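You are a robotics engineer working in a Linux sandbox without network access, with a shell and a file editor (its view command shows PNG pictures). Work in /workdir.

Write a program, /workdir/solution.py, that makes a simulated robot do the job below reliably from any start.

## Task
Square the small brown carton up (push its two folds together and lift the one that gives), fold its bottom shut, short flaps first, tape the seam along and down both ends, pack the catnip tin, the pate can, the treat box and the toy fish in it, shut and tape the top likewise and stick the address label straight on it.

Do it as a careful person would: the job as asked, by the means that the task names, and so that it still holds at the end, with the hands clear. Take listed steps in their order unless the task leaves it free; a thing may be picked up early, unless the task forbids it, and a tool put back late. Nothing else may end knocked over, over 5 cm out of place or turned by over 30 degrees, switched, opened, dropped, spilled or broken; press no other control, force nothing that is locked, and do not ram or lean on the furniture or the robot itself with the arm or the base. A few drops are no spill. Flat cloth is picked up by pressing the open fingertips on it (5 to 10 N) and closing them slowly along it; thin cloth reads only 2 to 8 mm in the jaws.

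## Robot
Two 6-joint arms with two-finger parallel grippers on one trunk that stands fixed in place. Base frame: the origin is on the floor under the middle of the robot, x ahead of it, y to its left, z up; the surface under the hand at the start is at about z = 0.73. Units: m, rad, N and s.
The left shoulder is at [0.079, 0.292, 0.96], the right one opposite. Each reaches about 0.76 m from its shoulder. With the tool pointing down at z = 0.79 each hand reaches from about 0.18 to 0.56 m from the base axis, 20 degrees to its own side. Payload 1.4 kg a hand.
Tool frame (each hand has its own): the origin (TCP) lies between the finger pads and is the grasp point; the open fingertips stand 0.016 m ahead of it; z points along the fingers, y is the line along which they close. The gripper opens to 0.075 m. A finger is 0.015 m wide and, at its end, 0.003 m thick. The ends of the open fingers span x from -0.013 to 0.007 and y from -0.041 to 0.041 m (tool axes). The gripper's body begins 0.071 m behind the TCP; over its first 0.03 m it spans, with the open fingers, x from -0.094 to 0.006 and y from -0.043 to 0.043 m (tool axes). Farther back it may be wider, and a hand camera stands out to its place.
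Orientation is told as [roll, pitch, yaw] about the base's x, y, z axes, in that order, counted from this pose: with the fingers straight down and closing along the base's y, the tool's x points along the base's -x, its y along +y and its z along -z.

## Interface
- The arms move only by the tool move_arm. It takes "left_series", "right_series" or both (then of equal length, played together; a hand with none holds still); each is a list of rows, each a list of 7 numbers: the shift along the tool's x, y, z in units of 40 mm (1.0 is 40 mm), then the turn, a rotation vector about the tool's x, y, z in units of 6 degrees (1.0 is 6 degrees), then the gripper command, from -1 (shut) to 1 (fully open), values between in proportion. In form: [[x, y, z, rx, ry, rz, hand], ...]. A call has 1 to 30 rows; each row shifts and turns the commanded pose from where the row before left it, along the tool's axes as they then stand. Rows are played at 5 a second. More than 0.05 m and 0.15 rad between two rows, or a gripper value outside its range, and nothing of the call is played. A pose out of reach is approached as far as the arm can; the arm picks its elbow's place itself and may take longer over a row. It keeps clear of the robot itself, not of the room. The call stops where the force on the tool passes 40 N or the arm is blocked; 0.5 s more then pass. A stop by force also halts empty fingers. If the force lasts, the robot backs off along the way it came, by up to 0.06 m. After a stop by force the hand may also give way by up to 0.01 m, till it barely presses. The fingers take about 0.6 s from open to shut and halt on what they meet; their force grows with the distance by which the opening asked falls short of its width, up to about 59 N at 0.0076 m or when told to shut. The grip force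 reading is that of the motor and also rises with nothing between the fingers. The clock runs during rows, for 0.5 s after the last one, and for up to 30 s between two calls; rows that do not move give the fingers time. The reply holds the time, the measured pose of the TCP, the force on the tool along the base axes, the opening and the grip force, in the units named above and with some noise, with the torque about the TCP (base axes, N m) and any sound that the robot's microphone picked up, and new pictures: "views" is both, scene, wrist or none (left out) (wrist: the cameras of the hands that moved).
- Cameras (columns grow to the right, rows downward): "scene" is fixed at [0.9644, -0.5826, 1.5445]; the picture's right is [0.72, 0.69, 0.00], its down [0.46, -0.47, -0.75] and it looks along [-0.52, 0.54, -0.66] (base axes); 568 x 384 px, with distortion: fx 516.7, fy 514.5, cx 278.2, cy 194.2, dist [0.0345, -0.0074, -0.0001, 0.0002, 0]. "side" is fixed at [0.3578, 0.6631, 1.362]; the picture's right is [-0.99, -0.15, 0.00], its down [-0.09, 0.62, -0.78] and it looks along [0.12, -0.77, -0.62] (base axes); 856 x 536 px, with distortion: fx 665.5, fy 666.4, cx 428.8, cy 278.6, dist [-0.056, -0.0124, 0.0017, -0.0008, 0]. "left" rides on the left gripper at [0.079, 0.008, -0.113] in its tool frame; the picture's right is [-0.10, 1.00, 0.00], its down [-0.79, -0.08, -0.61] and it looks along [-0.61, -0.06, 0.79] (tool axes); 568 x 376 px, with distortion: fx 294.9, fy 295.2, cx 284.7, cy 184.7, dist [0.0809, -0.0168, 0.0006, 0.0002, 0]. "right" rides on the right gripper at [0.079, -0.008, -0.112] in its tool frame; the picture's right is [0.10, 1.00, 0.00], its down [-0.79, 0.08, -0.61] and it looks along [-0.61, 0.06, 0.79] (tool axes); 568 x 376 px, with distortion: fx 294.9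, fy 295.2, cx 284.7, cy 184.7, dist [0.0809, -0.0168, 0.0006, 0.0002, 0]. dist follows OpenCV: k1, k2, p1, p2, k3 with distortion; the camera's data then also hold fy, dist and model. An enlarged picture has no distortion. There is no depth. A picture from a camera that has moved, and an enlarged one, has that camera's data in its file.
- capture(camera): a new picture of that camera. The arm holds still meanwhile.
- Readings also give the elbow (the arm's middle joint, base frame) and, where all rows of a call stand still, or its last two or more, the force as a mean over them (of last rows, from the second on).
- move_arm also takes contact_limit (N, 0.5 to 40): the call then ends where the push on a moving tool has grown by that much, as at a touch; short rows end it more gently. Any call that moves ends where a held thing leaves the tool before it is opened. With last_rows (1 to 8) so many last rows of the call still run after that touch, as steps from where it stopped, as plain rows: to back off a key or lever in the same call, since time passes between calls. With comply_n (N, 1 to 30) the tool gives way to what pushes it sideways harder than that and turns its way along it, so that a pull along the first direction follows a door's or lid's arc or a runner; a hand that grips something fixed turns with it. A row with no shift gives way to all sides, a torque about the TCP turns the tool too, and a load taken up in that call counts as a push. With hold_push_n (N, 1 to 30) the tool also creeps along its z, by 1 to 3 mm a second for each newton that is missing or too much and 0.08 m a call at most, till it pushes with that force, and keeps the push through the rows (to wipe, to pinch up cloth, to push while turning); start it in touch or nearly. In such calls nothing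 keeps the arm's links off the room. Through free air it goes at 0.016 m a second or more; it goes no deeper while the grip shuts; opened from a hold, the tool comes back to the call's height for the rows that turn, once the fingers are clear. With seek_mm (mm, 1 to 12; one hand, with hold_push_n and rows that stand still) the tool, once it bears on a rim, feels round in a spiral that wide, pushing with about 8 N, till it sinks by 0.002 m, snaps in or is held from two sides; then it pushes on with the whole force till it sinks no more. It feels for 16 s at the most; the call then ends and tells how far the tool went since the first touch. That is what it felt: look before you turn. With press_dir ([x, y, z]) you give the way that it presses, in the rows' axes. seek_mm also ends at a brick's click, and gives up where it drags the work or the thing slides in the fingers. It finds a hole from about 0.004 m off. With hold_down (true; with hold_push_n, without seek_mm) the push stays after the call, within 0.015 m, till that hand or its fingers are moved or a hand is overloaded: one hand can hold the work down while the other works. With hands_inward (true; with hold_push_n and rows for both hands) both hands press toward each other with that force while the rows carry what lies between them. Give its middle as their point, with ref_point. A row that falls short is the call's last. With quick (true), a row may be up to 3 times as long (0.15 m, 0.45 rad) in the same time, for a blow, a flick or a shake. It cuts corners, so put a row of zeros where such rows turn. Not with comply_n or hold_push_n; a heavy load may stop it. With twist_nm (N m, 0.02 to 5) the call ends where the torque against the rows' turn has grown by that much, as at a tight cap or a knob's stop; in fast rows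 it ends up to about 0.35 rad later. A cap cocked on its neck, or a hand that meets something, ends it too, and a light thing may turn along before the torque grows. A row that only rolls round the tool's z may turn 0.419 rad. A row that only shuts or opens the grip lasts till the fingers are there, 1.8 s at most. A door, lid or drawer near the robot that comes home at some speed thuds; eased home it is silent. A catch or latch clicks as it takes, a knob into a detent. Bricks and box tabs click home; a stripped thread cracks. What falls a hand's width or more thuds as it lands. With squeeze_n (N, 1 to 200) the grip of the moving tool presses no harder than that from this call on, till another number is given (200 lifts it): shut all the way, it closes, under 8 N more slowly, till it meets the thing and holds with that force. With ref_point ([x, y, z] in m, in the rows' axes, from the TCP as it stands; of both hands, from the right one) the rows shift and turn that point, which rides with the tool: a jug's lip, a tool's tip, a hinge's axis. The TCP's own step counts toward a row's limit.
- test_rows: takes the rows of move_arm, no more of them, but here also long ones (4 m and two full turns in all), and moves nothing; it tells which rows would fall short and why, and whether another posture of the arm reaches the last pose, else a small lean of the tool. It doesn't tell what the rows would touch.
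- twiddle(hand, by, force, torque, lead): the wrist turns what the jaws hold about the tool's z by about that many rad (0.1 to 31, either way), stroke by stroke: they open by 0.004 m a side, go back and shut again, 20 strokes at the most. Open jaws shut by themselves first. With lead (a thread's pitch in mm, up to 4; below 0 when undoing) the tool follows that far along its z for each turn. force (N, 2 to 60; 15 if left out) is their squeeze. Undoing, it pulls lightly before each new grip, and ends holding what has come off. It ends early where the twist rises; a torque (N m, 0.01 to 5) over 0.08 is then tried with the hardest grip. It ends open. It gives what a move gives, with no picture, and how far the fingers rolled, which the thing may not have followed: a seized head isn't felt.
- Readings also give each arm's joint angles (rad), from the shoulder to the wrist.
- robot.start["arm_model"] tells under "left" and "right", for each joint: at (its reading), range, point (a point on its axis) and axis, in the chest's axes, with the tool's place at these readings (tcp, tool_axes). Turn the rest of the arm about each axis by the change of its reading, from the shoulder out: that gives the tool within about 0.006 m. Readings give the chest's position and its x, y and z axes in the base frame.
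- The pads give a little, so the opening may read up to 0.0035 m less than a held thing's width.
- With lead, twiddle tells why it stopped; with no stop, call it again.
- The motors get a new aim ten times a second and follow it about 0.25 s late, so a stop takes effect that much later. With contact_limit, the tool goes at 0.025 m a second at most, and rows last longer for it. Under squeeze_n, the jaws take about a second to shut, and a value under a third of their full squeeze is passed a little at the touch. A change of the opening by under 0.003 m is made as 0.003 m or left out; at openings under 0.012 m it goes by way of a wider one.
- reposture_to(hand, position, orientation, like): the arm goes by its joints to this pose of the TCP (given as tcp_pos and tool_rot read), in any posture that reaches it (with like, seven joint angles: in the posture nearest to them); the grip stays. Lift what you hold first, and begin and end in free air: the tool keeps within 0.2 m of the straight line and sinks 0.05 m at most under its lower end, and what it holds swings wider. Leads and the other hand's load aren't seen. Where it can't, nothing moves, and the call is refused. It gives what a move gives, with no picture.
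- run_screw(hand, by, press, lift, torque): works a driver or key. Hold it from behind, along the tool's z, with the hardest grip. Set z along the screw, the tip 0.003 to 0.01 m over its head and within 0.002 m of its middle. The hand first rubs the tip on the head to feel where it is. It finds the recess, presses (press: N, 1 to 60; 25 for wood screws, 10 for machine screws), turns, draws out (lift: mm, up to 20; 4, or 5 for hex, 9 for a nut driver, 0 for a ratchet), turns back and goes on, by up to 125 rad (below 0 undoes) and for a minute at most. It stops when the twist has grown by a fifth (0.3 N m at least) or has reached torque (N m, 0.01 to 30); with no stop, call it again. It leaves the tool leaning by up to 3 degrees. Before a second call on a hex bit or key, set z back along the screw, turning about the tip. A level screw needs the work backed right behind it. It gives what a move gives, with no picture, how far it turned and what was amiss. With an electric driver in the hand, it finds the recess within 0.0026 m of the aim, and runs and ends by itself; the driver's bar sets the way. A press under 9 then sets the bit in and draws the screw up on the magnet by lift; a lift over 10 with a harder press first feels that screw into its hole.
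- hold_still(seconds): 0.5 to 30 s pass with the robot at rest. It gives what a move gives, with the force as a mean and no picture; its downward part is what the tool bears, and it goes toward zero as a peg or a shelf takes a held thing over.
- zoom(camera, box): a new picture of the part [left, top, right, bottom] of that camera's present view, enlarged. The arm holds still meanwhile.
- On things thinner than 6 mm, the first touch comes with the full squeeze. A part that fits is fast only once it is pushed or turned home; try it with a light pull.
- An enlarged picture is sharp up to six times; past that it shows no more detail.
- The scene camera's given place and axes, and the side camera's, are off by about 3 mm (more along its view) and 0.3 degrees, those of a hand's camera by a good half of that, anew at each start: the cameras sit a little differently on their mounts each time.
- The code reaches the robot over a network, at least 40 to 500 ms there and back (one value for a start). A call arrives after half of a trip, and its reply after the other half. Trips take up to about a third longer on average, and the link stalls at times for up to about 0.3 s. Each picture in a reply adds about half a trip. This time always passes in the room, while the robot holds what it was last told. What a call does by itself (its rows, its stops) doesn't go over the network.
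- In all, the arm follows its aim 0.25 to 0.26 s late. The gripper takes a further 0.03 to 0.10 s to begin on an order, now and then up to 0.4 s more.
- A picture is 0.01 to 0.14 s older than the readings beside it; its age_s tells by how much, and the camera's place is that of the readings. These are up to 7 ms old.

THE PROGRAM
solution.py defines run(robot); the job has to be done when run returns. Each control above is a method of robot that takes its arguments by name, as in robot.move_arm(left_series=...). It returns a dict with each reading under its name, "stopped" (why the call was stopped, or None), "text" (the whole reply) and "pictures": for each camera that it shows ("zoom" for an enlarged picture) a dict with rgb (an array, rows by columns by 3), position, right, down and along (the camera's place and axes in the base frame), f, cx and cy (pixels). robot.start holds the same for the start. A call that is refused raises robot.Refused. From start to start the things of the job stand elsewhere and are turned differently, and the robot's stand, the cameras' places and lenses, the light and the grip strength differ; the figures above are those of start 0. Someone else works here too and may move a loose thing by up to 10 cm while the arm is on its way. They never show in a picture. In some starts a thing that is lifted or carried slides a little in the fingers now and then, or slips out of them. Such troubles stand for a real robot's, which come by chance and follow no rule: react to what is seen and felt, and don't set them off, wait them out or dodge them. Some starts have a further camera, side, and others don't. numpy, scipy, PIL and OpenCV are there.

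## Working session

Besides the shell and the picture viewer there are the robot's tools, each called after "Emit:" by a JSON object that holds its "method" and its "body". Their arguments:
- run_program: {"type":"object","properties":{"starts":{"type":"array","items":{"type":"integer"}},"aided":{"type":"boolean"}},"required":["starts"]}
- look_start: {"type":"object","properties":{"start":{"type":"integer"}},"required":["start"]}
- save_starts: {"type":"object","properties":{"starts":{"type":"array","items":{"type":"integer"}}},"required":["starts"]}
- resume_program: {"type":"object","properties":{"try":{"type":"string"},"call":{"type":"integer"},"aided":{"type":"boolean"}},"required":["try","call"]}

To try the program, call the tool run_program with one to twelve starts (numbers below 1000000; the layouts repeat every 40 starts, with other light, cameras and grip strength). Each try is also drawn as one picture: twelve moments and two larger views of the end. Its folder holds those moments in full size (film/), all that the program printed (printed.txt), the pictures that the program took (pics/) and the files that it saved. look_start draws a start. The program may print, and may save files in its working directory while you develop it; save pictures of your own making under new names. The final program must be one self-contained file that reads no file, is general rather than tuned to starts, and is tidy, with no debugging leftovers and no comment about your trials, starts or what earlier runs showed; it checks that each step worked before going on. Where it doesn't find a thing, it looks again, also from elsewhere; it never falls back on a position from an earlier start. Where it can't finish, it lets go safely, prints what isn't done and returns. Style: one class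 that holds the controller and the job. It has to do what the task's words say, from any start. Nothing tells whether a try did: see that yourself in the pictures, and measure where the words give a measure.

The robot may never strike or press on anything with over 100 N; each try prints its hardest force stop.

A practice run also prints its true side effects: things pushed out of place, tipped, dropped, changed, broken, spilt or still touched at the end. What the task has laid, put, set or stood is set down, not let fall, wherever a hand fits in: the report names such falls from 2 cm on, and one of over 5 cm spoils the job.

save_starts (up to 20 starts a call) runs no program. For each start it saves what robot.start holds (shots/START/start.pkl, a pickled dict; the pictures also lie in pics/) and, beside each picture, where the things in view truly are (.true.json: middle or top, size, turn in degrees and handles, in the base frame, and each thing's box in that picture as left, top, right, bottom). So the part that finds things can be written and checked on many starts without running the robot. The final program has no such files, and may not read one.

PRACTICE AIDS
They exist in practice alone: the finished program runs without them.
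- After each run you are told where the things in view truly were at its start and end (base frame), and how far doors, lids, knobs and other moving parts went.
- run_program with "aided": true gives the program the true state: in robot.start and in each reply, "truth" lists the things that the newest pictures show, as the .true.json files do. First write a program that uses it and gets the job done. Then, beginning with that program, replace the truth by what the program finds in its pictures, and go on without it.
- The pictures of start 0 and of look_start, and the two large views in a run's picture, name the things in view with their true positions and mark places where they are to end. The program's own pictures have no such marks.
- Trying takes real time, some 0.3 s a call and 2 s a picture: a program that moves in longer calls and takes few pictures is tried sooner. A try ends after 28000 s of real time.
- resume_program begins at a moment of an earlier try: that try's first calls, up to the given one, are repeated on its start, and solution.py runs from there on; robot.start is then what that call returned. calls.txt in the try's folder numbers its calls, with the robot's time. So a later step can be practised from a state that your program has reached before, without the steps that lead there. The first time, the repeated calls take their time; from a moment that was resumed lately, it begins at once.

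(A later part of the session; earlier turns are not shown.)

Emit:
{"method": "run_program", "body": {"starts": [60,61,63,24,28,30,32,34,36,37,38,79]}}

```text
start 60: the program ran to its end; ended at 2316 s after 894 calls; force stops 0; side effects: none; picture: runs/069_start60/film.png
truly, at the start (base frame, m): small brown carton middle [0.301, 0.184, 0.734], turned -80.0 degrees; catnip tin middle [0.26, -0.151, 0.75], turned -131.0 degrees; small brown carton inside top [0.257, 0.176, 0.81], turned -80.0 degrees; pate can middle [0.261, -0.269, 0.747], turned 75.0 degrees; treat box middle [0.569, -0.07, 0.748], turned 145.0 degrees; toy fish middle [0.351, -0.153, 0.743], turned -139.0 degrees; address label middle [0.513, -0.205, 0.807], turned -112.0 degrees; small brown carton left wall middle [0.296, 0.213, 0.74], turned to 2.0 degrees (shut 90.0, open 0.0); small brown carton left top flap middle [0.38, 0.228, 0.74], turned to 0.0 degrees (shut 90.0, open 0.0); small brown carton front top flap middle [0.389, 0.199, 0.734], turned to 0.0 degrees (shut 90.0, open 0.0); small brown carton left bottom flap middle [0.212, 0.199, 0.74], turned to 0.0 degrees (shut 90.0, open 0.0); small brown carton front bottom flap middle [0.214, 0.168, 0.734], turned to 0.0 degrees (shut 90.0, open 0.0); small brown carton back wall middle [0.327, 0.036, 0.743], turned to 178.0 degrees (shut 90.0, open 0.0); small brown carton back top flap middle [0.415, 0.052, 0.743], turned to 0.0 degrees (shut 90.0, open 0.0); red tape gun middle [0.41, 0.392, 0.761], turned -2.0 degrees; small brown carton right wall middle [0.333, 0.006, 0.736], turned to 2.0 degrees (shut 90.0, open 0.0)
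truly, at the end (base frame, m): small brown carton middle [0.443, 0.076, 0.784], turned -156.0 degrees; catnip tin middle [0.441, 0.127, 0.756], turned -165.0 degrees; small brown carton inside top [0.412, 0.146, 0.74], turned -156.0 degrees; pate can middle [0.394, 0.101, 0.754], turned -126.0 degrees; treat box middle [0.408, 0.183, 0.754], turned 115.0 degrees; toy fish middle [0.34, 0.152, 0.75], turned -155.0 degrees; address label middle [0.42, 0.114, 0.837], turned -65.0 degrees; small brown carton back top flap middle [0.39, 0.179, 0.835], turned to 90.3 degrees (shut 90.0, open 0.0)
truly, parts that move: small brown carton left wall turns from 90 (shut) to 0 (open) degrees: 2 at the start, 2 to 135 on the way, 87.4 at the end; small brown carton left top flap turns from 90 (shut) to 0 (open) degrees: 0 at the start, -61.8 to 159.8 on the way, 96.6 at the end; small brown carton front top flap turns from 90 (shut) to 0 (open) degrees: 0 at the start, -60 to 90.5 on the way, 90.3 at the end; small brown carton left bottom flap turns from 90 (shut) to 0 (open) degrees: 0 at the start, 0 to 161 on the way, 89.7 at the end; small brown carton front bottom flap turns from 90 (shut) to 0 (open) degrees: 0 at the start, -3.2 to 90.6 on the way, 90 at the end; small brown carton back wall turns from 90 (shut) to 0 (open) degrees: 178 at the start, 45 to 178 on the way, 92.6 at the end; small brown carton back top flap turns from 90 (shut) to 0 (open) degrees: 0 at the start, -61.2 to 90.4 on the way, 90.3 at the end; small brown carton right wall turns from 90 (shut) to 0 (open) degrees: 2 at the start, 2 to 135 on the way, 87.4 at the end

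start 61: the program ran to its end; ended at 1372 s after 578 calls; force stops 0; side effects: none; picture: runs/069_start61/film.png
truly, at the start (base frame, m): catnip tin middle [0.395, -0.145, 0.75], turned -90.0 degrees; small brown carton inside top [0.618, 0.156, 0.81], turned 159.0 degrees; pate can middle [0.41, -0.026, 0.747], turned 109.0 degrees; treat box middle [0.536, -0.122, 0.748], turned -157.0 degrees; toy fish middle [0.497, -0.235, 0.743], turned -5.0 degrees; address label middle [0.64, -0.19, 0.807], turned -90.0 degrees; small brown carton right top flap middle [0.403, 0.1, 0.736], turned to -0.0 degrees (shut 90.0, open 0.0); small brown carton right wall middle [0.434, 0.18, 0.736], turned to 2.0 degrees (shut 90.0, open 0.0); small brown carton back top flap middle [0.43, 0.086, 0.743], turned to 0.0 degrees (shut 90.0, open 0.0); small brown carton back wall middle [0.462, 0.169, 0.743], turned to 178.0 degrees (shut 90.0, open 0.0); small brown carton right bottom flap middle [0.465, 0.259, 0.736], turned to -0.0 degrees (shut 90.0, open 0.0); small brown carton back bottom flap middle [0.494, 0.251, 0.743], turned to 0.0 degrees (shut 90.0, open 0.0); small brown carton front top flap middle [0.57, 0.032, 0.734], turned to 0.0 degrees (shut 90.0, open 0.0); red tape gun middle [0.539, 0.394, 0.761], turned 2.0 degrees; small brown carton left top flap middle [0.599, 0.024, 0.74], turned to 0.0 degrees (shut 90.0, open 0.0); small brown carton left wall middle [0.63, 0.104, 0.74], turned to 2.0 degrees (shut 90.0, open 0.0)
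truly, at the end (base frame, m): small brown carton middle [0.474, 0.034, 0.784], turned -52.0 degrees; catnip tin middle [0.425, 0.026, 0.757], turned -1.0 degrees; small brown carton inside top [0.414, -0.013, 0.74], turned -52.0 degrees; pate can middle [0.998, -1.223, 0.757], turned -71.0 degrees; treat box middle [0.381, -0.024, 0.754], turned -142.0 degrees; toy fish middle [0.425, -0.085, 0.75], turned 127.0 degrees; address label middle [0.64, -0.19, 0.807], turned -90.0 degrees; small brown carton left top flap middle [0.337, 0.084, 0.864], turned to -31.4 degrees (shut 90.0, open 0.0); small brown carton back top flap middle [0.341, -0.077, 0.868], turned to -31.7 degrees (shut 90.0, open 0.0)
truly, parts that move: small brown carton right top flap turns from 90 (shut) to 0 (open) degrees: -0 at the start, -61.1 to 11.2 on the way, -31.4 at the end; small brown carton right wall turns from 90 (shut) to 0 (open) degrees: 2 at the start, 2 to 135 on the way, 87.4 at the end; small brown carton back top flap turns from 90 (shut) to 0 (open) degrees: 0 at the start, -61.3 to 4.4 on the way, -31.7 at the end; small brown carton back wall turns from 90 (shut) to 0 (open) degrees: 178 at the start, 45 to 178 on the way, 92.6 at the end; small brown carton right bottom flap turns from 90 (shut) to 0 (open) degrees: -0 at the start, -0.1 to 162.1 on the way, 90 at the end; small brown carton back bottom flap turns from 90 (shut) to 0 (open) degrees: 0 at the start, -16.2 to 90.5 on the way, 90.3 at the end; small brown carton front top flap turns from 90 (shut) to 0 (open) degrees: 0 at the start, -60.6 to 2.6 on the way, -31.6 at the end; small brown carton left top flap turns from 90 (shut) to 0 (open) degrees: 0 at the start, -61.5 to 1.1 on the way, -31.4 at the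 end

start 63: the program ran to its end; ended at 1704 s after 769 calls; force stops 0; side effects: none; picture: runs/069_start63/film.png
truly, at the start (base frame, m): small brown carton middle [0.501, 0.18, 0.734], turned -63.0 degrees; catnip tin middle [0.35, 0.05, 0.75], turned -79.0 degrees; small brown carton inside top [0.461, 0.16, 0.81], turned -63.0 degrees; pate can middle [0.381, -0.216, 0.747], turned -62.0 degrees; treat box middle [0.457, -0.108, 0.748], turned -112.0 degrees; toy fish middle [0.482, -0.222, 0.743], turned -15.0 degrees; address label middle [0.622, -0.145, 0.807], turned -63.0 degrees; small brown carton left bottom flap middle [0.411, 0.169, 0.74], turned to 0.0 degrees (shut 90.0, open 0.0); small brown carton front bottom flap middle [0.422, 0.14, 0.734], turned to 0.0 degrees (shut 90.0, open 0.0); small brown carton left wall middle [0.487, 0.207, 0.74], turned to 2.0 degrees (shut 90.0, open 0.0); small brown carton back bottom flap middle [0.489, 0.006, 0.743], turned to 0.0 degrees (shut 90.0, open 0.0); small brown carton left top flap middle [0.563, 0.245, 0.74], turned to 0.0 degrees (shut 90.0, open 0.0); small brown carton right bottom flap middle [0.507, -0.019, 0.736], turned to -0.0 degrees (shut 90.0, open 0.0); small brown carton front top flap middle [0.58, 0.22, 0.734], turned to 0.0 degrees (shut 90.0, open 0.0); small brown carton back wall middle [0.569, 0.046, 0.743], turned to 178.0 degrees (shut 90.0, open 0.0); small brown carton right wall middle [0.582, 0.019, 0.736], turned to 2.0 degrees (shut 90.0, open 0.0)
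truly, at the end (base frame, m): small brown carton middle [0.452, -0.015, 0.784], turned -155.0 degrees; catnip tin middle [0.456, 0.034, 0.756], turned -94.0 degrees; pate can middle [0.409, 0.01, 0.754], turned 106.0 degrees; treat box middle [0.414, 0.093, 0.754], turned 116.0 degrees; toy fish middle [0.347, 0.061, 0.75], turned -153.0 degrees; address label middle [0.432, 0.026, 0.837], turned -66.0 degrees
truly, parts that move: small brown carton left bottom flap turns from 90 (shut) to 0 (open) degrees: 0 at the start, 0 to 161.4 on the way, 89.7 at the end; small brown carton front bottom flap turns from 90 (shut) to 0 (open) degrees: 0 at the start, -4.2 to 90.6 on the way, 90 at the end; small brown carton left wall turns from 90 (shut) to 0 (open) degrees: 2 at the start, 2 to 135 on the way, 88.3 at the end; small brown carton back bottom flap turns from 90 (shut) to 0 (open) degrees: 0 at the start, -16.5 to 90.6 on the way, 90 at the end; small brown carton left top flap turns from 90 (shut) to 0 (open) degrees: 0 at the start, -61.5 to 160.6 on the way, 96.3 at the end; small brown carton right bottom flap turns from 90 (shut) to 0 (open) degrees: -0 at the start, -0 to 160.4 on the way, 89.7 at the end; small brown carton front top flap turns from 90 (shut) to 0 (open) degrees: 0 at the start, -60 to 90.6 on the way, 90.5 at the end; small brown carton back wall turns from 90 (shut) to 0 (open) degrees: 178 at the start, 45 to 178 on the way, 91.7 at the end

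start 24: the program ran to its end; ended at 1860 s after 762 calls; force stops 0; side effects: none; picture: runs/069_start24/film.png
truly, at the start (base frame, m): small brown carton middle [0.58, 0.248, 0.734], turned -97.0 degrees; catnip tin middle [0.348, 0.087, 0.75], turned 180.0 degrees; small brown carton inside top [0.536, 0.254, 0.81], turned -97.0 degrees; pate can middle [0.342, -0.122, 0.747], turned 71.0 degrees; treat box middle [0.462, -0.073, 0.748], turned -162.0 degrees; toy fish middle [0.411, -0.203, 0.743], turned -11.0 degrees; address label middle [0.542, -0.2, 0.807], turned -90.0 degrees; small brown carton front bottom flap middle [0.492, 0.259, 0.734], turned to 0.0 degrees (shut 90.0, open 0.0); small brown carton left bottom flap middle [0.499, 0.288, 0.74], turned to 0.0 degrees (shut 90.0, open 0.0); small brown carton back bottom flap middle [0.474, 0.11, 0.743], turned to 0.0 degrees (shut 90.0, open 0.0); small brown carton right bottom flap middle [0.475, 0.08, 0.736], turned to -0.0 degrees (shut 90.0, open 0.0); small brown carton left wall middle [0.584, 0.278, 0.74], turned to 2.0 degrees (shut 90.0, open 0.0); small brown carton back wall middle [0.563, 0.099, 0.743], turned to 178.0 degrees (shut 90.0, open 0.0); red tape gun middle [0.482, 0.46, 0.761], turned 0.0 degrees; small brown carton right wall middle [0.559, 0.069, 0.736], turned to 2.0 degrees (shut 90.0, open 0.0); small brown carton left top flap middle [0.668, 0.268, 0.74], turned to 0.0 degrees (shut 90.0, open 0.0)
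truly, at the end (base frame, m): small brown carton middle [0.447, -0.018, 0.784], turned -156.0 degrees; catnip tin middle [0.45, 0.031, 0.756], turned -172.0 degrees; small brown carton inside top [0.415, 0.052, 0.74], turned -156.0 degrees; pate can middle [0.404, 0.005, 0.754], turned -123.0 degrees; treat box middle [0.414, 0.088, 0.754], turned 116.0 degrees; toy fish middle [0.345, 0.06, 0.75], turned -153.0 degrees; address label middle [0.424, 0.025, 0.837], turned -63.0 degrees
truly, parts that move: small brown carton front bottom flap turns from 90 (shut) to 0 (open) degrees: 0 at the start, -3.5 to 90.9 on the way, 90 at the end; small brown carton left bottom flap turns from 90 (shut) to 0 (open) degrees: 0 at the start, 0 to 162.9 on the way, 89.7 at the end; small brown carton back bottom flap turns from 90 (shut) to 0 (open) degrees: 0 at the start, -13.2 to 90.8 on the way, 90 at the end; small brown carton right bottom flap turns from 90 (shut) to 0 (open) degrees: -0 at the start, -0 to 161.7 on the way, 89.7 at the end; small brown carton left wall turns from 90 (shut) to 0 (open) degrees: 2 at the start, 2 to 135 on the way, 89.4 at the end; small brown carton back wall turns from 90 (shut) to 0 (open) degrees: 178 at the start, 45 to 178 on the way, 90.6 at the end; small brown carton right wall turns from 90 (shut) to 0 (open) degrees: 2 at the start, 2 to 135 on the way, 89.4 at the end; small brown carton left top flap turns from 90 (shut) to 0 (open) degrees: 0 at the start, -62.1 to 162.1 on the way, 97.8 at the end

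start 28: the program ran to its end; ended at 2214 s after 933 calls; force stops 0; side effects: kitten carton back top is still touched; kitten carton front top is still touched; craft tape gun is still touched; picture: runs/069_start28/film.png
truly, at the start (base frame, m): small brown carton middle [0.362, 0.166, 0.734], turned -77.0 degrees; catnip tin middle [0.385, -0.193, 0.75], turned -94.0 degrees; small brown carton inside top [0.318, 0.156, 0.81], turned -77.0 degrees; pate can middle [0.3, -0.277, 0.747], turned 163.0 degrees; treat box middle [0.51, -0.13, 0.748], turned 20.0 degrees; toy fish middle [0.484, -0.227, 0.743], turned -151.0 degrees; address label middle [0.62, -0.221, 0.807], turned -112.0 degrees; small brown carton front bottom flap middle [0.275, 0.146, 0.734], turned to 0.0 degrees (shut 90.0, open 0.0); small brown carton left bottom flap middle [0.272, 0.176, 0.74], turned to 0.0 degrees (shut 90.0, open 0.0); small brown carton back bottom flap middle [0.308, 0.0, 0.743], turned to 0.0 degrees (shut 90.0, open 0.0); small brown carton left wall middle [0.355, 0.195, 0.74], turned to 2.0 degrees (shut 90.0, open 0.0); small brown carton back wall middle [0.395, 0.02, 0.743], turned to 178.0 degrees (shut 90.0, open 0.0); small brown carton right bottom flap middle [0.319, -0.028, 0.736], turned to -0.0 degrees (shut 90.0, open 0.0); small brown carton right wall middle [0.402, -0.01, 0.736], turned to 2.0 degrees (shut 90.0, open 0.0); small brown carton front top flap middle [0.448, 0.186, 0.734], turned to 0.0 degrees (shut 90.0, open 0.0); small brown carton left top flap middle [0.438, 0.214, 0.74], turned to 0.0 degrees (shut 90.0, open 0.0)
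truly, at the end (base frame, m): small brown carton middle [0.534, 0.085, 0.784], turned -112.0 degrees; catnip tin middle [0.511, 0.128, 0.757], turned -86.0 degrees; small brown carton inside top [0.463, 0.113, 0.74], turned -112.0 degrees; pate can middle [0.5, 0.077, 0.753], turned 17.0 degrees; treat box middle [0.439, 0.136, 0.754], turned -20.0 degrees; toy fish middle [0.415, 0.06, 0.75], turned -109.0 degrees; address label middle [0.62, -0.221, 0.807], turned -112.0 degrees; small brown carton left top flap middle [0.488, 0.175, 0.827], turned to 96.8 degrees (shut 90.0, open 0.0); small brown carton front top flap middle [0.501, 0.098, 0.851], turned to 66.1 degrees (shut 90.0, open 0.0); red tape gun middle [0.31, 0.093, 0.974], turned -142.0 degrees; small brown carton left wall middle [0.501, 0.21, 0.784], turned to 88.1 degrees (shut 90.0, open 0.0); small brown carton back top flap middle [0.425, 0.123, 0.835], turned to 90.5 degrees (shut 90.0, open 0.0); small brown carton left bottom flap middle [0.488, 0.174, 0.737], turned to 89.7 degrees (shut 90.0, open 0.0); small brown carton right top flap middle [0.435, 0.048, 0.829], turned to 93.5 degrees (shut 90.0, open 0.0); small brown carton back wall middle [0.389, 0.137, 0.784], turned to 91.9 degrees (shut 90.0, open 0.0); small brown carton back bottom flap middle [0.425, 0.123, 0.734], turned to 90.0 degrees (shut 90.0, open 0.0)
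truly, parts that move: small brown carton front bottom flap turns from 90 (shut) to 0 (open) degrees: 0 at the start, -3.5 to 90.5 on the way, 90 at the end; small brown carton left bottom flap turns from 90 (shut) to 0 (open) degrees: 0 at the start, 0 to 159.5 on the way, 89.7 at the end; small brown carton back bottom flap turns from 90 (shut) to 0 (open) degrees: 0 at the start, -19.3 to 90.5 on the way, 90 at the end; small brown carton left wall turns from 90 (shut) to 0 (open) degrees: 2 at the start, 2 to 135 on the way, 88.1 at the end; small brown carton back wall turns from 90 (shut) to 0 (open) degrees: 178 at the start, 45 to 178 on the way, 91.9 at the end; small brown carton right bottom flap turns from 90 (shut) to 0 (open) degrees: -0 at the start, -0 to 158.8 on the way, 89.7 at the end; small brown carton right wall turns from 90 (shut) to 0 (open) degrees: 2 at the start, 2 to 88.1 on the way, 88.1 at the end; small brown carton front top flap turns from 90 (shut) to 0 (open) degrees: 0 at the start, -60.2 to 90.5 on the way, 66.1 at the end

start 30: the program ran to its end; ended at 1720 s after 775 calls; force stops 0; side effects: none; picture: runs/069_start30/film.png
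truly, at the start (base frame, m): small brown carton middle [0.41, 0.19, 0.734], turned -90.0 degrees; catnip tin middle [0.349, -0.157, 0.75], turned 93.0 degrees; small brown carton inside top [0.365, 0.19, 0.81], turned -90.0 degrees; pate can middle [0.278, -0.275, 0.747], turned 50.0 degrees; treat box middle [0.597, -0.056, 0.748], turned 55.0 degrees; toy fish middle [0.385, -0.268, 0.743], turned 5.0 degrees; address label middle [0.54, -0.19, 0.807], turned -90.0 degrees; small brown carton left bottom flap middle [0.325, 0.22, 0.74], turned to 0.0 degrees (shut 90.0, open 0.0); small brown carton front bottom flap middle [0.321, 0.19, 0.734], turned to 0.0 degrees (shut 90.0, open 0.0); small brown carton left wall middle [0.41, 0.22, 0.74], turned to 2.0 degrees (shut 90.0, open 0.0); small brown carton right bottom flap middle [0.325, 0.01, 0.736], turned to -0.0 degrees (shut 90.0, open 0.0); small brown carton back bottom flap middle [0.321, 0.04, 0.743], turned to 0.0 degrees (shut 90.0, open 0.0); small brown carton right wall middle [0.41, 0.01, 0.736], turned to 2.0 degrees (shut 90.0, open 0.0); small brown carton left top flap middle [0.495, 0.22, 0.74], turned to 0.0 degrees (shut 90.0, open 0.0); small brown carton back wall middle [0.41, 0.04, 0.743], turned to 178.0 degrees (shut 90.0, open 0.0); small brown carton front top flap middle [0.499, 0.19, 0.734], turned to 0.0 degrees (shut 90.0, open 0.0)
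truly, at the end (base frame, m): small brown carton middle [0.449, -0.014, 0.784], turned -154.0 degrees; catnip tin middle [0.451, 0.038, 0.757], turned 64.0 degrees; pate can middle [0.406, 0.013, 0.754], turned -142.0 degrees; treat box middle [0.407, 0.09, 0.754], turned -61.0 degrees; toy fish middle [0.341, 0.054, 0.75], turned 27.0 degrees; address label middle [0.426, 0.028, 0.837], turned -64.0 degrees
truly, parts that move: small brown carton left bottom flap turns from 90 (shut) to 0 (open) degrees: 0 at the start, 0 to 159.8 on the way, 89.7 at the end; small brown carton front bottom flap turns from 90 (shut) to 0 (open) degrees: 0 at the start, -5 to 90.6 on the way, 90 at the end; small brown carton left wall turns from 90 (shut) to 0 (open) degrees: 2 at the start, 2 to 135 on the way, 88 at the end; small brown carton right bottom flap turns from 90 (shut) to 0 (open) degrees: -0 at the start, -0 to 159.8 on the way, 89.7 at the end; small brown carton back bottom flap turns from 90 (shut) to 0 (open) degrees: 0 at the start, -12.9 to 90.6 on the way, 90 at the end; small brown carton right wall turns from 90 (shut) to 0 (open) degrees: 2 at the start, 2 to 135 on the way, 88 at the end; small brown carton left top flap turns from 90 (shut) to 0 (open) degrees: 0 at the start, -62 to 160.5 on the way, 96.7 at the end; small brown carton back wall turns from 90 (shut) to 0 (open) degrees: 178 at the start, 45 to 178 on the way, 92 at the end

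start 32: the program ran to its end; ended at 1908 s after 876 calls; force stops 0; side effects: none; picture: runs/069_start32/film.png
truly, at the start (base frame, m): small brown carton middle [0.496, 0.141, 0.734], turned -123.0 degrees; catnip tin middle [0.337, -0.095, 0.75], turned -167.0 degrees; small brown carton inside top [0.459, 0.165, 0.81], turned -123.0 degrees; pate can middle [0.36, -0.29, 0.747], turned -133.0 degrees; treat box middle [0.392, -0.178, 0.748], turned -77.0 degrees; toy fish middle [0.451, -0.261, 0.743], turned -2.0 degrees; address label middle [0.539, -0.218, 0.807], turned -89.0 degrees; small brown carton front bottom flap middle [0.421, 0.189, 0.734], turned to 0.0 degrees (shut 90.0, open 0.0); small brown carton left bottom flap middle [0.441, 0.212, 0.74], turned to 0.0 degrees (shut 90.0, open 0.0); small brown carton back bottom flap middle [0.341, 0.062, 0.743], turned to 0.0 degrees (shut 90.0, open 0.0); small brown carton right bottom flap middle [0.328, 0.035, 0.736], turned to -0.0 degrees (shut 90.0, open 0.0); small brown carton left wall middle [0.512, 0.166, 0.74], turned to 2.0 degrees (shut 90.0, open 0.0); small brown carton back wall middle [0.415, 0.014, 0.743], turned to 178.0 degrees (shut 90.0, open 0.0); red tape gun middle [0.433, 0.341, 0.761], turned 1.0 degrees; small brown carton left top flap middle [0.584, 0.12, 0.74], turned to 0.0 degrees (shut 90.0, open 0.0); small brown carton front top flap middle [0.571, 0.093, 0.734], turned to 0.0 degrees (shut 90.0, open 0.0)
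truly, at the end (base frame, m): small brown carton middle [0.446, -0.016, 0.784], turned -155.0 degrees; catnip tin middle [0.453, 0.038, 0.757], turned 131.0 degrees; pate can middle [0.407, 0.014, 0.753], turned 34.0 degrees; treat box middle [0.41, 0.091, 0.754], turned -63.0 degrees; toy fish middle [0.342, 0.057, 0.75], turned 26.0 degrees; address label middle [0.422, 0.022, 0.837], turned -65.0 degrees
truly, parts that move: small brown carton front bottom flap turns from 90 (shut) to 0 (open) degrees: 0 at the start, 0 to 90.6 on the way, 90 at the end; small brown carton left bottom flap turns from 90 (shut) to 0 (open) degrees: 0 at the start, 0 to 161 on the way, 89.7 at the end; small brown carton back bottom flap turns from 90 (shut) to 0 (open) degrees: 0 at the start, -16.2 to 90.6 on the way, 90 at the end; small brown carton right bottom flap turns from 90 (shut) to 0 (open) degrees: -0 at the start, -0 to 160.5 on the way, 89.7 at the end; small brown carton left wall turns from 90 (shut) to 0 (open) degrees: 2 at the start, 2 to 135 on the way, 88.3 at the end; small brown carton back wall turns from 90 (shut) to 0 (open) degrees: 178 at the start, 45 to 178 on the way, 91.7 at the end; small brown carton left top flap turns from 90 (shut) to 0 (open) degrees: 0 at the start, -62.2 to 161.8 on the way, 97.6 at the end; small brown carton front top flap turns from 90 (shut) to 0 (open) degrees: 0 at the start, -60.1 to 90.6 on the way, 90.6 at the end

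start 34: the program ran to its end; ended at 1800 s after 753 calls; force stops 0; side effects: none; picture: runs/069_start34/film.png
truly, at the start (base frame, m): small brown carton middle [0.345, 0.102, 0.734], turned -70.0 degrees; catnip tin middle [0.319, -0.245, 0.75], turned 113.0 degrees; small brown carton inside top [0.303, 0.087, 0.81], turned -70.0 degrees; pate can middle [0.317, -0.368, 0.747], turned -159.0 degrees; treat box middle [0.401, -0.243, 0.748], turned 14.0 degrees; toy fish middle [0.425, -0.336, 0.743], turned 177.0 degrees; address label middle [0.526, -0.238, 0.807], turned -96.0 degrees; small brown carton left wall middle [0.335, 0.13, 0.74], turned to 2.0 degrees (shut 90.0, open 0.0); small brown carton left bottom flap middle [0.255, 0.102, 0.74], turned to 0.0 degrees (shut 90.0, open 0.0); small brown carton front bottom flap middle [0.261, 0.072, 0.734], turned to 0.0 degrees (shut 90.0, open 0.0); small brown carton back wall middle [0.395, -0.039, 0.743], turned to 178.0 degrees (shut 90.0, open 0.0); small brown carton left top flap middle [0.415, 0.159, 0.74], turned to 0.0 degrees (shut 90.0, open 0.0); small brown carton back bottom flap middle [0.311, -0.069, 0.743], turned to 0.0 degrees (shut 90.0, open 0.0); small brown carton front top flap middle [0.429, 0.132, 0.734], turned to 0.0 degrees (shut 90.0, open 0.0); small brown carton right wall middle [0.405, -0.068, 0.736], turned to 2.0 degrees (shut 90.0, open 0.0); small brown carton right bottom flap middle [0.325, -0.096, 0.736], turned to -0.0 degrees (shut 90.0, open 0.0)
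truly, at the end (base frame, m): small brown carton middle [0.447, -0.016, 0.784], turned -155.0 degrees; catnip tin middle [0.45, 0.035, 0.757], turned 130.0 degrees; small brown carton inside top [0.414, 0.053, 0.74], turned -155.0 degrees; pate can middle [0.403, 0.013, 0.753], turned 7.0 degrees; treat box middle [0.41, 0.092, 0.754], turned -63.0 degrees; toy fish middle [0.342, 0.059, 0.75], turned -153.0 degrees; address label middle [0.398, 0.075, 0.837], turned -65.0 degrees
truly, parts that move: small brown carton left wall turns from 90 (shut) to 0 (open) degrees: 2 at the start, 2 to 134.1 on the way, 87.4 at the end; small brown carton left bottom flap turns from 90 (shut) to 0 (open) degrees: 0 at the start, 0 to 162.3 on the way, 89.7 at the end; small brown carton front bottom flap turns from 90 (shut) to 0 (open) degrees: 0 at the start, -3 to 90.5 on the way, 90 at the end; small brown carton back wall turns from 90 (shut) to 0 (open) degrees: 178 at the start, 45.9 to 178 on the way, 92.6 at the end; small brown carton left top flap turns from 90 (shut) to 0 (open) degrees: 0 at the start, -61.7 to 162.3 on the way, 98.2 at the end; small brown carton back bottom flap turns from 90 (shut) to 0 (open) degrees: 0 at the start, -27.3 to 90.5 on the way, 90 at the end; small brown carton front top flap turns from 90 (shut) to 0 (open) degrees: 0 at the start, -60 to 90.5 on the way, 90.4 at the end; small brown carton right wall turns from 90 (shut) to 0 (open) degrees: 2 at the start, 2 to 89.8 on the way, 87.4 at the end

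start 36: the program ran to its end; ended at 1864 s after 765 calls; force stops 0; side effects: none; picture: runs/069_start36/film.png
truly, at the start (base frame, m): small brown carton middle [0.446, 0.186, 0.734], turned -101.0 degrees; catnip tin middle [0.594, 0.0, 0.75], turned 5.0 degrees; small brown carton inside top [0.402, 0.195, 0.81], turned -101.0 degrees; pate can middle [0.292, -0.195, 0.747], turned 173.0 degrees; treat box middle [0.381, -0.113, 0.748], turned -74.0 degrees; toy fish middle [0.408, -0.28, 0.743], turned 23.0 degrees; address label middle [0.566, -0.231, 0.807], turned -104.0 degrees; small brown carton left bottom flap middle [0.368, 0.232, 0.74], turned to 0.0 degrees (shut 90.0, open 0.0); small brown carton front bottom flap middle [0.358, 0.203, 0.734], turned to 0.0 degrees (shut 90.0, open 0.0); small brown carton left wall middle [0.451, 0.215, 0.74], turned to 2.0 degrees (shut 90.0, open 0.0); small brown carton back bottom flap middle [0.329, 0.056, 0.743], turned to 0.0 degrees (shut 90.0, open 0.0); small brown carton back wall middle [0.416, 0.039, 0.743], turned to 178.0 degrees (shut 90.0, open 0.0); small brown carton right bottom flap middle [0.327, 0.026, 0.736], turned to -0.0 degrees (shut 90.0, open 0.0); small brown carton left top flap middle [0.535, 0.199, 0.74], turned to 0.0 degrees (shut 90.0, open 0.0); small brown carton right wall middle [0.41, 0.009, 0.736], turned to 2.0 degrees (shut 90.0, open 0.0); small brown carton front top flap middle [0.533, 0.168, 0.734], turned to 0.0 degrees (shut 90.0, open 0.0)
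truly, at the end (base frame, m): small brown carton middle [0.445, -0.013, 0.784], turned -155.0 degrees; catnip tin middle [0.448, 0.036, 0.756], turned 8.0 degrees; small brown carton inside top [0.412, 0.056, 0.74], turned -155.0 degrees; pate can middle [0.401, 0.013, 0.754], turned -18.0 degrees; treat box middle [0.409, 0.093, 0.754], turned -63.0 degrees; toy fish middle [0.341, 0.06, 0.75], turned 26.0 degrees; address label middle [0.42, 0.026, 0.837], turned -65.0 degrees
truly, parts that move: small brown carton left bottom flap turns from 90 (shut) to 0 (open) degrees: 0 at the start, 0 to 161.6 on the way, 89.7 at the end; small brown carton front bottom flap turns from 90 (shut) to 0 (open) degrees: 0 at the start, -4.7 to 90.7 on the way, 90 at the end; small brown carton left wall turns from 90 (shut) to 0 (open) degrees: 2 at the start, 2 to 135 on the way, 88.7 at the end; small brown carton back bottom flap turns from 90 (shut) to 0 (open) degrees: 0 at the start, -15.4 to 90.6 on the way, 90 at the end; small brown carton back wall turns from 90 (shut) to 0 (open) degrees: 178 at the start, 45 to 178 on the way, 91.3 at the end; small brown carton right bottom flap turns from 90 (shut) to 0 (open) degrees: -0 at the start, -0 to 158.1 on the way, 89.7 at the end; small brown carton left top flap turns from 90 (shut) to 0 (open) degrees: 0 at the start, -61.9 to 159.9 on the way, 96.6 at the end; small brown carton right wall turns from 90 (shut) to 0 (open) degrees: 2 at the start, 2 to 135 on the way, 88.7 at the end

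start 37: the program ran to its end; ended at 2138 s after 821 calls; force stops 0; side effects: none; picture: runs/069_start37/film.png
truly, at the start (base frame, m): small brown carton middle [0.381, 0.201, 0.734], turned -74.0 degrees; catnip tin middle [0.281, -0.084, 0.75], turned -37.0 degrees; small brown carton inside top [0.338, 0.188, 0.81], turned -74.0 degrees; pate can middle [0.328, -0.201, 0.747], turned -124.0 degrees; treat box middle [0.429, -0.113, 0.748], turned 131.0 degrees; toy fish middle [0.445, -0.222, 0.743], turned -8.0 degrees; address label middle [0.544, -0.173, 0.807], turned -98.0 degrees; small brown carton right bottom flap middle [0.35, 0.004, 0.736], turned to -0.0 degrees (shut 90.0, open 0.0); small brown carton back bottom flap middle [0.338, 0.032, 0.743], turned to 0.0 degrees (shut 90.0, open 0.0); label feeder middle [0.57, -0.176, 0.769], turned -98.0 degrees; small brown carton left bottom flap middle [0.291, 0.206, 0.74], turned to 0.0 degrees (shut 90.0, open 0.0); small brown carton front bottom flap middle [0.296, 0.176, 0.734], turned to 0.0 degrees (shut 90.0, open 0.0); small brown carton right wall middle [0.432, 0.028, 0.736], turned to 2.0 degrees (shut 90.0, open 0.0); small brown carton left wall middle [0.372, 0.229, 0.74], turned to 2.0 degrees (shut 90.0, open 0.0); small brown carton back wall middle [0.423, 0.057, 0.743], turned to 178.0 degrees (shut 90.0, open 0.0); small brown carton right top flap middle [0.513, 0.052, 0.736], turned to -0.0 degrees (shut 90.0, open 0.0)
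truly, at the end (base frame, m): small brown carton middle [0.453, -0.023, 0.784], turned -155.0 degrees; catnip tin middle [0.456, 0.027, 0.756], turned -68.0 degrees; pate can middle [0.408, 0.005, 0.754], turned 40.0 degrees; treat box middle [0.411, 0.082, 0.754], turned -65.0 degrees; toy fish middle [0.344, 0.05, 0.75], turned -155.0 degrees; address label middle [0.428, 0.017, 0.837], turned -65.0 degrees
truly, parts that move: small brown carton right bottom flap turns from 90 (shut) to 0 (open) degrees: -0 at the start, -0 to 163 on the way, 89.7 at the end; small brown carton back bottom flap turns from 90 (shut) to 0 (open) degrees: 0 at the start, -15.3 to 90.7 on the way, 90 at the end; small brown carton left bottom flap turns from 90 (shut) to 0 (open) degrees: 0 at the start, 0 to 161.1 on the way, 89.7 at the end; small brown carton front bottom flap turns from 90 (shut) to 0 (open) degrees: 0 at the start, -2.8 to 90.7 on the way, 90 at the end; small brown carton right wall turns from 90 (shut) to 0 (open) degrees: 2 at the start, 2 to 135 on the way, 88.4 at the end; small brown carton left wall turns from 90 (shut) to 0 (open) degrees: 2 at the start, 2 to 135 on the way, 88.4 at the end; small brown carton back wall turns from 90 (shut) to 0 (open) degrees: 178 at the start, 45 to 178 on the way, 91.6 at the end; small brown carton right top flap turns from 90 (shut) to 0 (open) degrees: -0 at the start, -61.3 to 156 on the way, 94.6 at the end

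start 38: the program ran to its end; ended at 1815 s after 770 calls; force stops 0; side effects: none; picture: runs/069_start38/film.png
truly, at the start (base frame, m): small brown carton middle [0.344, 0.217, 0.734], turned -84.0 degrees; catnip tin middle [0.279, -0.083, 0.75], turned 178.0 degrees; small brown carton inside top [0.3, 0.213, 0.81], turned -84.0 degrees; pate can middle [0.319, -0.204, 0.747], turned 64.0 degrees; treat box middle [0.536, 0.046, 0.748], turned -16.0 degrees; toy fish middle [0.395, -0.14, 0.743], turned -104.0 degrees; address label middle [0.524, -0.13, 0.807], turned -86.0 degrees; small brown carton left wall middle [0.341, 0.247, 0.74], turned to 2.0 degrees (shut 90.0, open 0.0); small brown carton left bottom flap middle [0.257, 0.239, 0.74], turned to 0.0 degrees (shut 90.0, open 0.0); small brown carton front bottom flap middle [0.256, 0.209, 0.734], turned to 0.0 degrees (shut 90.0, open 0.0); small brown carton left top flap middle [0.426, 0.255, 0.74], turned to 0.0 degrees (shut 90.0, open 0.0); small brown carton front top flap middle [0.433, 0.226, 0.734], turned to 0.0 degrees (shut 90.0, open 0.0); red tape gun middle [0.353, 0.424, 0.761], turned 1.0 degrees; small brown carton back wall middle [0.359, 0.068, 0.743], turned to 178.0 degrees (shut 90.0, open 0.0); small brown carton back bottom flap middle [0.27, 0.059, 0.743], turned to 0.0 degrees (shut 90.0, open 0.0); small brown carton back top flap middle [0.447, 0.077, 0.743], turned to 0.0 degrees (shut 90.0, open 0.0)
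truly, at the end (base frame, m): small brown carton middle [0.45, -0.011, 0.784], turned -148.0 degrees; catnip tin middle [0.446, 0.041, 0.757], turned 154.0 degrees; small brown carton inside top [0.409, 0.054, 0.74], turned -148.0 degrees; pate can middle [0.405, 0.009, 0.754], turned -123.0 degrees; treat box middle [0.399, 0.091, 0.754], turned 123.0 degrees; toy fish middle [0.334, 0.053, 0.75], turned -147.0 degrees; address label middle [0.422, 0.026, 0.837], turned -57.0 degrees
truly, parts that move: small brown carton left wall turns from 90 (shut) to 0 (open) degrees: 2 at the start, 2 to 135 on the way, 87.7 at the end; small brown carton left bottom flap turns from 90 (shut) to 0 (open) degrees: 0 at the start, 0 to 158.3 on the way, 89.7 at the end; small brown carton front bottom flap turns from 90 (shut) to 0 (open) degrees: 0 at the start, -7 to 90.5 on the way, 90 at the end; small brown carton left top flap turns from 90 (shut) to 0 (open) degrees: 0 at the start, -62 to 160.2 on the way, 96.5 at the end; small brown carton front top flap turns from 90 (shut) to 0 (open) degrees: 0 at the start, -60.5 to 90.5 on the way, 90.5 at the end; small brown carton back wall turns from 90 (shut) to 0 (open) degrees: 178 at the start, 45 to 178 on the way, 92.3 at the end; small brown carton back bottom flap turns from 90 (shut) to 0 (open) degrees: 0 at the start, -16.5 to 90.5 on the way, 90 at the end; small brown carton back top flap turns from 90 (shut) to 0 (open) degrees: 0 at the start, -61.5 to 90.5 on the way, 90.3 at the end

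start 79: the program ran to its end; ended at 1832 s after 818 calls; force stops 0; side effects: none; picture: runs/069_start79/film.png
truly, at the start (base frame, m): small brown carton middle [0.434, 0.252, 0.734], turned -101.0 degrees; catnip tin middle [0.627, 0.067, 0.75], turned -110.0 degrees; small brown carton inside top [0.391, 0.26, 0.81], turned -101.0 degrees; pate can middle [0.298, -0.127, 0.747], turned -114.0 degrees; treat box middle [0.299, -0.045, 0.748], turned -104.0 degrees; toy fish middle [0.45, -0.093, 0.743], turned 165.0 degrees; address label middle [0.561, -0.088, 0.807], turned -65.0 degrees; small brown carton left bottom flap middle [0.357, 0.297, 0.74], turned to 0.0 degrees (shut 90.0, open 0.0); small brown carton front bottom flap middle [0.347, 0.268, 0.734], turned to 0.0 degrees (shut 90.0, open 0.0); small brown carton back bottom flap middle [0.319, 0.121, 0.743], turned to 0.0 degrees (shut 90.0, open 0.0); small brown carton left wall middle [0.44, 0.281, 0.74], turned to 2.0 degrees (shut 90.0, open 0.0); small brown carton right bottom flap middle [0.317, 0.091, 0.736], turned to -0.0 degrees (shut 90.0, open 0.0); small brown carton back wall middle [0.406, 0.104, 0.743], turned to 178.0 degrees (shut 90.0, open 0.0); small brown carton right wall middle [0.401, 0.075, 0.736], turned to 2.0 degrees (shut 90.0, open 0.0); small brown carton left top flap middle [0.524, 0.265, 0.74], turned to 0.0 degrees (shut 90.0, open 0.0); small brown carton front top flap middle [0.522, 0.235, 0.734], turned to 0.0 degrees (shut 90.0, open 0.0)
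truly, at the end (base frame, m): small brown carton middle [0.401, -0.112, 0.784], turned -149.0 degrees; catnip tin middle [0.404, -0.068, 0.756], turned -136.0 degrees; small brown carton inside top [0.362, -0.046, 0.74], turned -149.0 degrees; pate can middle [0.361, -0.099, 0.754], turned 58.0 degrees; treat box middle [0.35, -0.014, 0.754], turned 122.0 degrees; toy fish middle [0.285, -0.051, 0.75], turned 31.0 degrees; address label middle [0.561, -0.088, 0.807], turned -65.0 degrees; small brown carton front top flap middle [0.387, -0.088, 0.861], turned to 46.8 degrees (shut 90.0, open 0.0)
truly, parts that move: small brown carton left bottom flap turns from 90 (shut) to 0 (open) degrees: 0 at the start, -1 to 160.2 on the way, 89.7 at the end; small brown carton front bottom flap turns from 90 (shut) to 0 (open) degrees: 0 at the start, -0.4 to 90.6 on the way, 89.9 at the end; small brown carton back bottom flap turns from 90 (shut) to 0 (open) degrees: 0 at the start, -17.2 to 90.6 on the way, 89.9 at the end; small brown carton left wall turns from 90 (shut) to 0 (open) degrees: 2 at the start, 2 to 135 on the way, 88.4 at the end; small brown carton right bottom flap turns from 90 (shut) to 0 (open) degrees: -0 at the start, -0 to 161.1 on the way, 89.7 at the end; small brown carton back wall turns from 90 (shut) to 0 (open) degrees: 178 at the start, 45 to 178 on the way, 91.6 at the end; small brown carton right wall turns from 90 (shut) to 0 (open) degrees: 2 at the start, 2 to 135 on the way, 88.4 at the end; small brown carton left top flap turns from 90 (shut) to 0 (open) degrees: 0 at the start, -61.9 to 160.7 on the way, 96.4 at the end
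```

```bash
cd /workdir && cp -r src dev/src_069 && cat sm.sh nt.sh && sh sm.sh 069
```

```text
#!/bin/sh
# sm.sh RUN: one compact line per event of each start
for d in $(ls -d runs/$1_start* | sort -t t -k3 -n); do echo "== $d: $(grep DONE $d/notes.txt | tail -1)"; grep -E "TROUBLE|FAIL${2:+|$2}" $d/notes.txt | grep -v "too much" | sed -E 's/ (require|check_hold|send) <//g; s/ < achieve.*//; s/line [0-9]+, in //g; s/ < experiment < run//; s/^\[([0-9]+) [0-9]+s\]/\1/; s/TROUBLE //; s/; the commanded pose is now the measured one//' | cut -c1-${3:-170}; done
nt () 
{ 
    awk -v a=$2 -v b=$3 '{n=substr($1,2)+0} n>=a&&n<=b' runs/$1/notes.txt | sed -E 's/^\[([0-9]+) [0-9]+s\]/\1/' | grep -v -E "^[0-9]+ (SNAP|roll )" | cut -c1-${4:-130}
}
== runs/069_start24: [760 1859s] DONE stick_label real 2895 cpu 161
89 the catnip tin is not where it was pick_up < set_aside
225 the tape gun is not where it was pick_up < take_gun < carry
== runs/069_start28: [678 1619s] DONE fold_long_flaps real 2529 cpu 178
203 the tape gun is not where it was pick_up < take_gun < carry
300 the tape does not stick roll < tape_seam
306 a move did not finish: out of reach travel < reach < put_down < back_off
330 the tape gun is nowhere to be seen find < attempt < find < see < attempt < see < pick_up < take_gun < tape_seam
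713 the long flaps do not close shut_long_flaps < tape_seam
781 the tape does not stick roll < tape_seam
837 the tape does not stick roll < tape_seam
929 the tape does not stick roll < tape_seam
== runs/069_start30: [773 1720s] DONE stick_label real 2615 cpu 161
460 the treat box is not in the hand pick_up < stow
== runs/069_start32: [874 1908s] DONE stick_label real 3021 cpu 172
361 the roller has left its way roll < tape_seam
581 the catnip tin is not in the hand pick_up < stow
== runs/069_start34: [751 1799s] DONE stick_label real 2769 cpu 160
== runs/069_start36: [763 1863s] DONE stick_label real 2877 cpu 169
434 the toy fish is not where it was pick_up < stow
== runs/069_start37: [819 2136s] DONE stick_label real 3213 cpu 177
489 the catnip tin is not in the hand move < pick_up < stow
676 the tape does not stick roll < tape_seam
== runs/069_start38: [768 1814s] DONE stick_label real 2836 cpu 178
== runs/069_start60: [892 2315s] DONE stick_label real 3612 cpu 209
311 the tape does not stick roll < tape_seam
475 the toy fish is not in the hand travel < reach < stow
509 the toy fish is not in the hand pick_up < stow
806 the tape gun is not in the hand travel < reach < put_down < carry
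879 the carton stands in the way of the label take_label < lay_label
== runs/069_start61: [415 904s] DONE turn_over real 1463 cpu 87
530 the pate can is not where it was pick_up < stow
544 the pate can is not in the hand travel < reach < stow
571 the left arm has no room for its next move pick < rake < set_aside < stow
572 the left arm has no room for its next move pick < rake < set_aside < stow
573 the left arm has no room for its next move pick < rake < set_aside < stow
574 the left arm has no room for its next move pick < rake < set_aside < stow
575 FAIL achieve < pack RuntimeError: the left arm has no room for its next move
== runs/069_start63: [767 1704s] DONE stick_label real 2615 cpu 156
== runs/069_start79: [680 1516s] DONE fold_long_flaps real 2318 cpu 163
63 the treat box is not where it was pick_up < set_aside
505 the catnip tin is not in the hand travel < reach < stow
710 the tape does not stick roll < tape_seam
785 the tape gun is not in the hand travel < reach < tape_seam
809 the left arm has no room for its next move pick < carry
810 the left arm has no room for its next move pick < carry
811 the left arm has no room for its next move pick < carry
812 the left arm has no room for its next move pick < carry
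813 the left arm has no room for its next move pick < carry
814 the left arm has no room for its next move pick < carry
```

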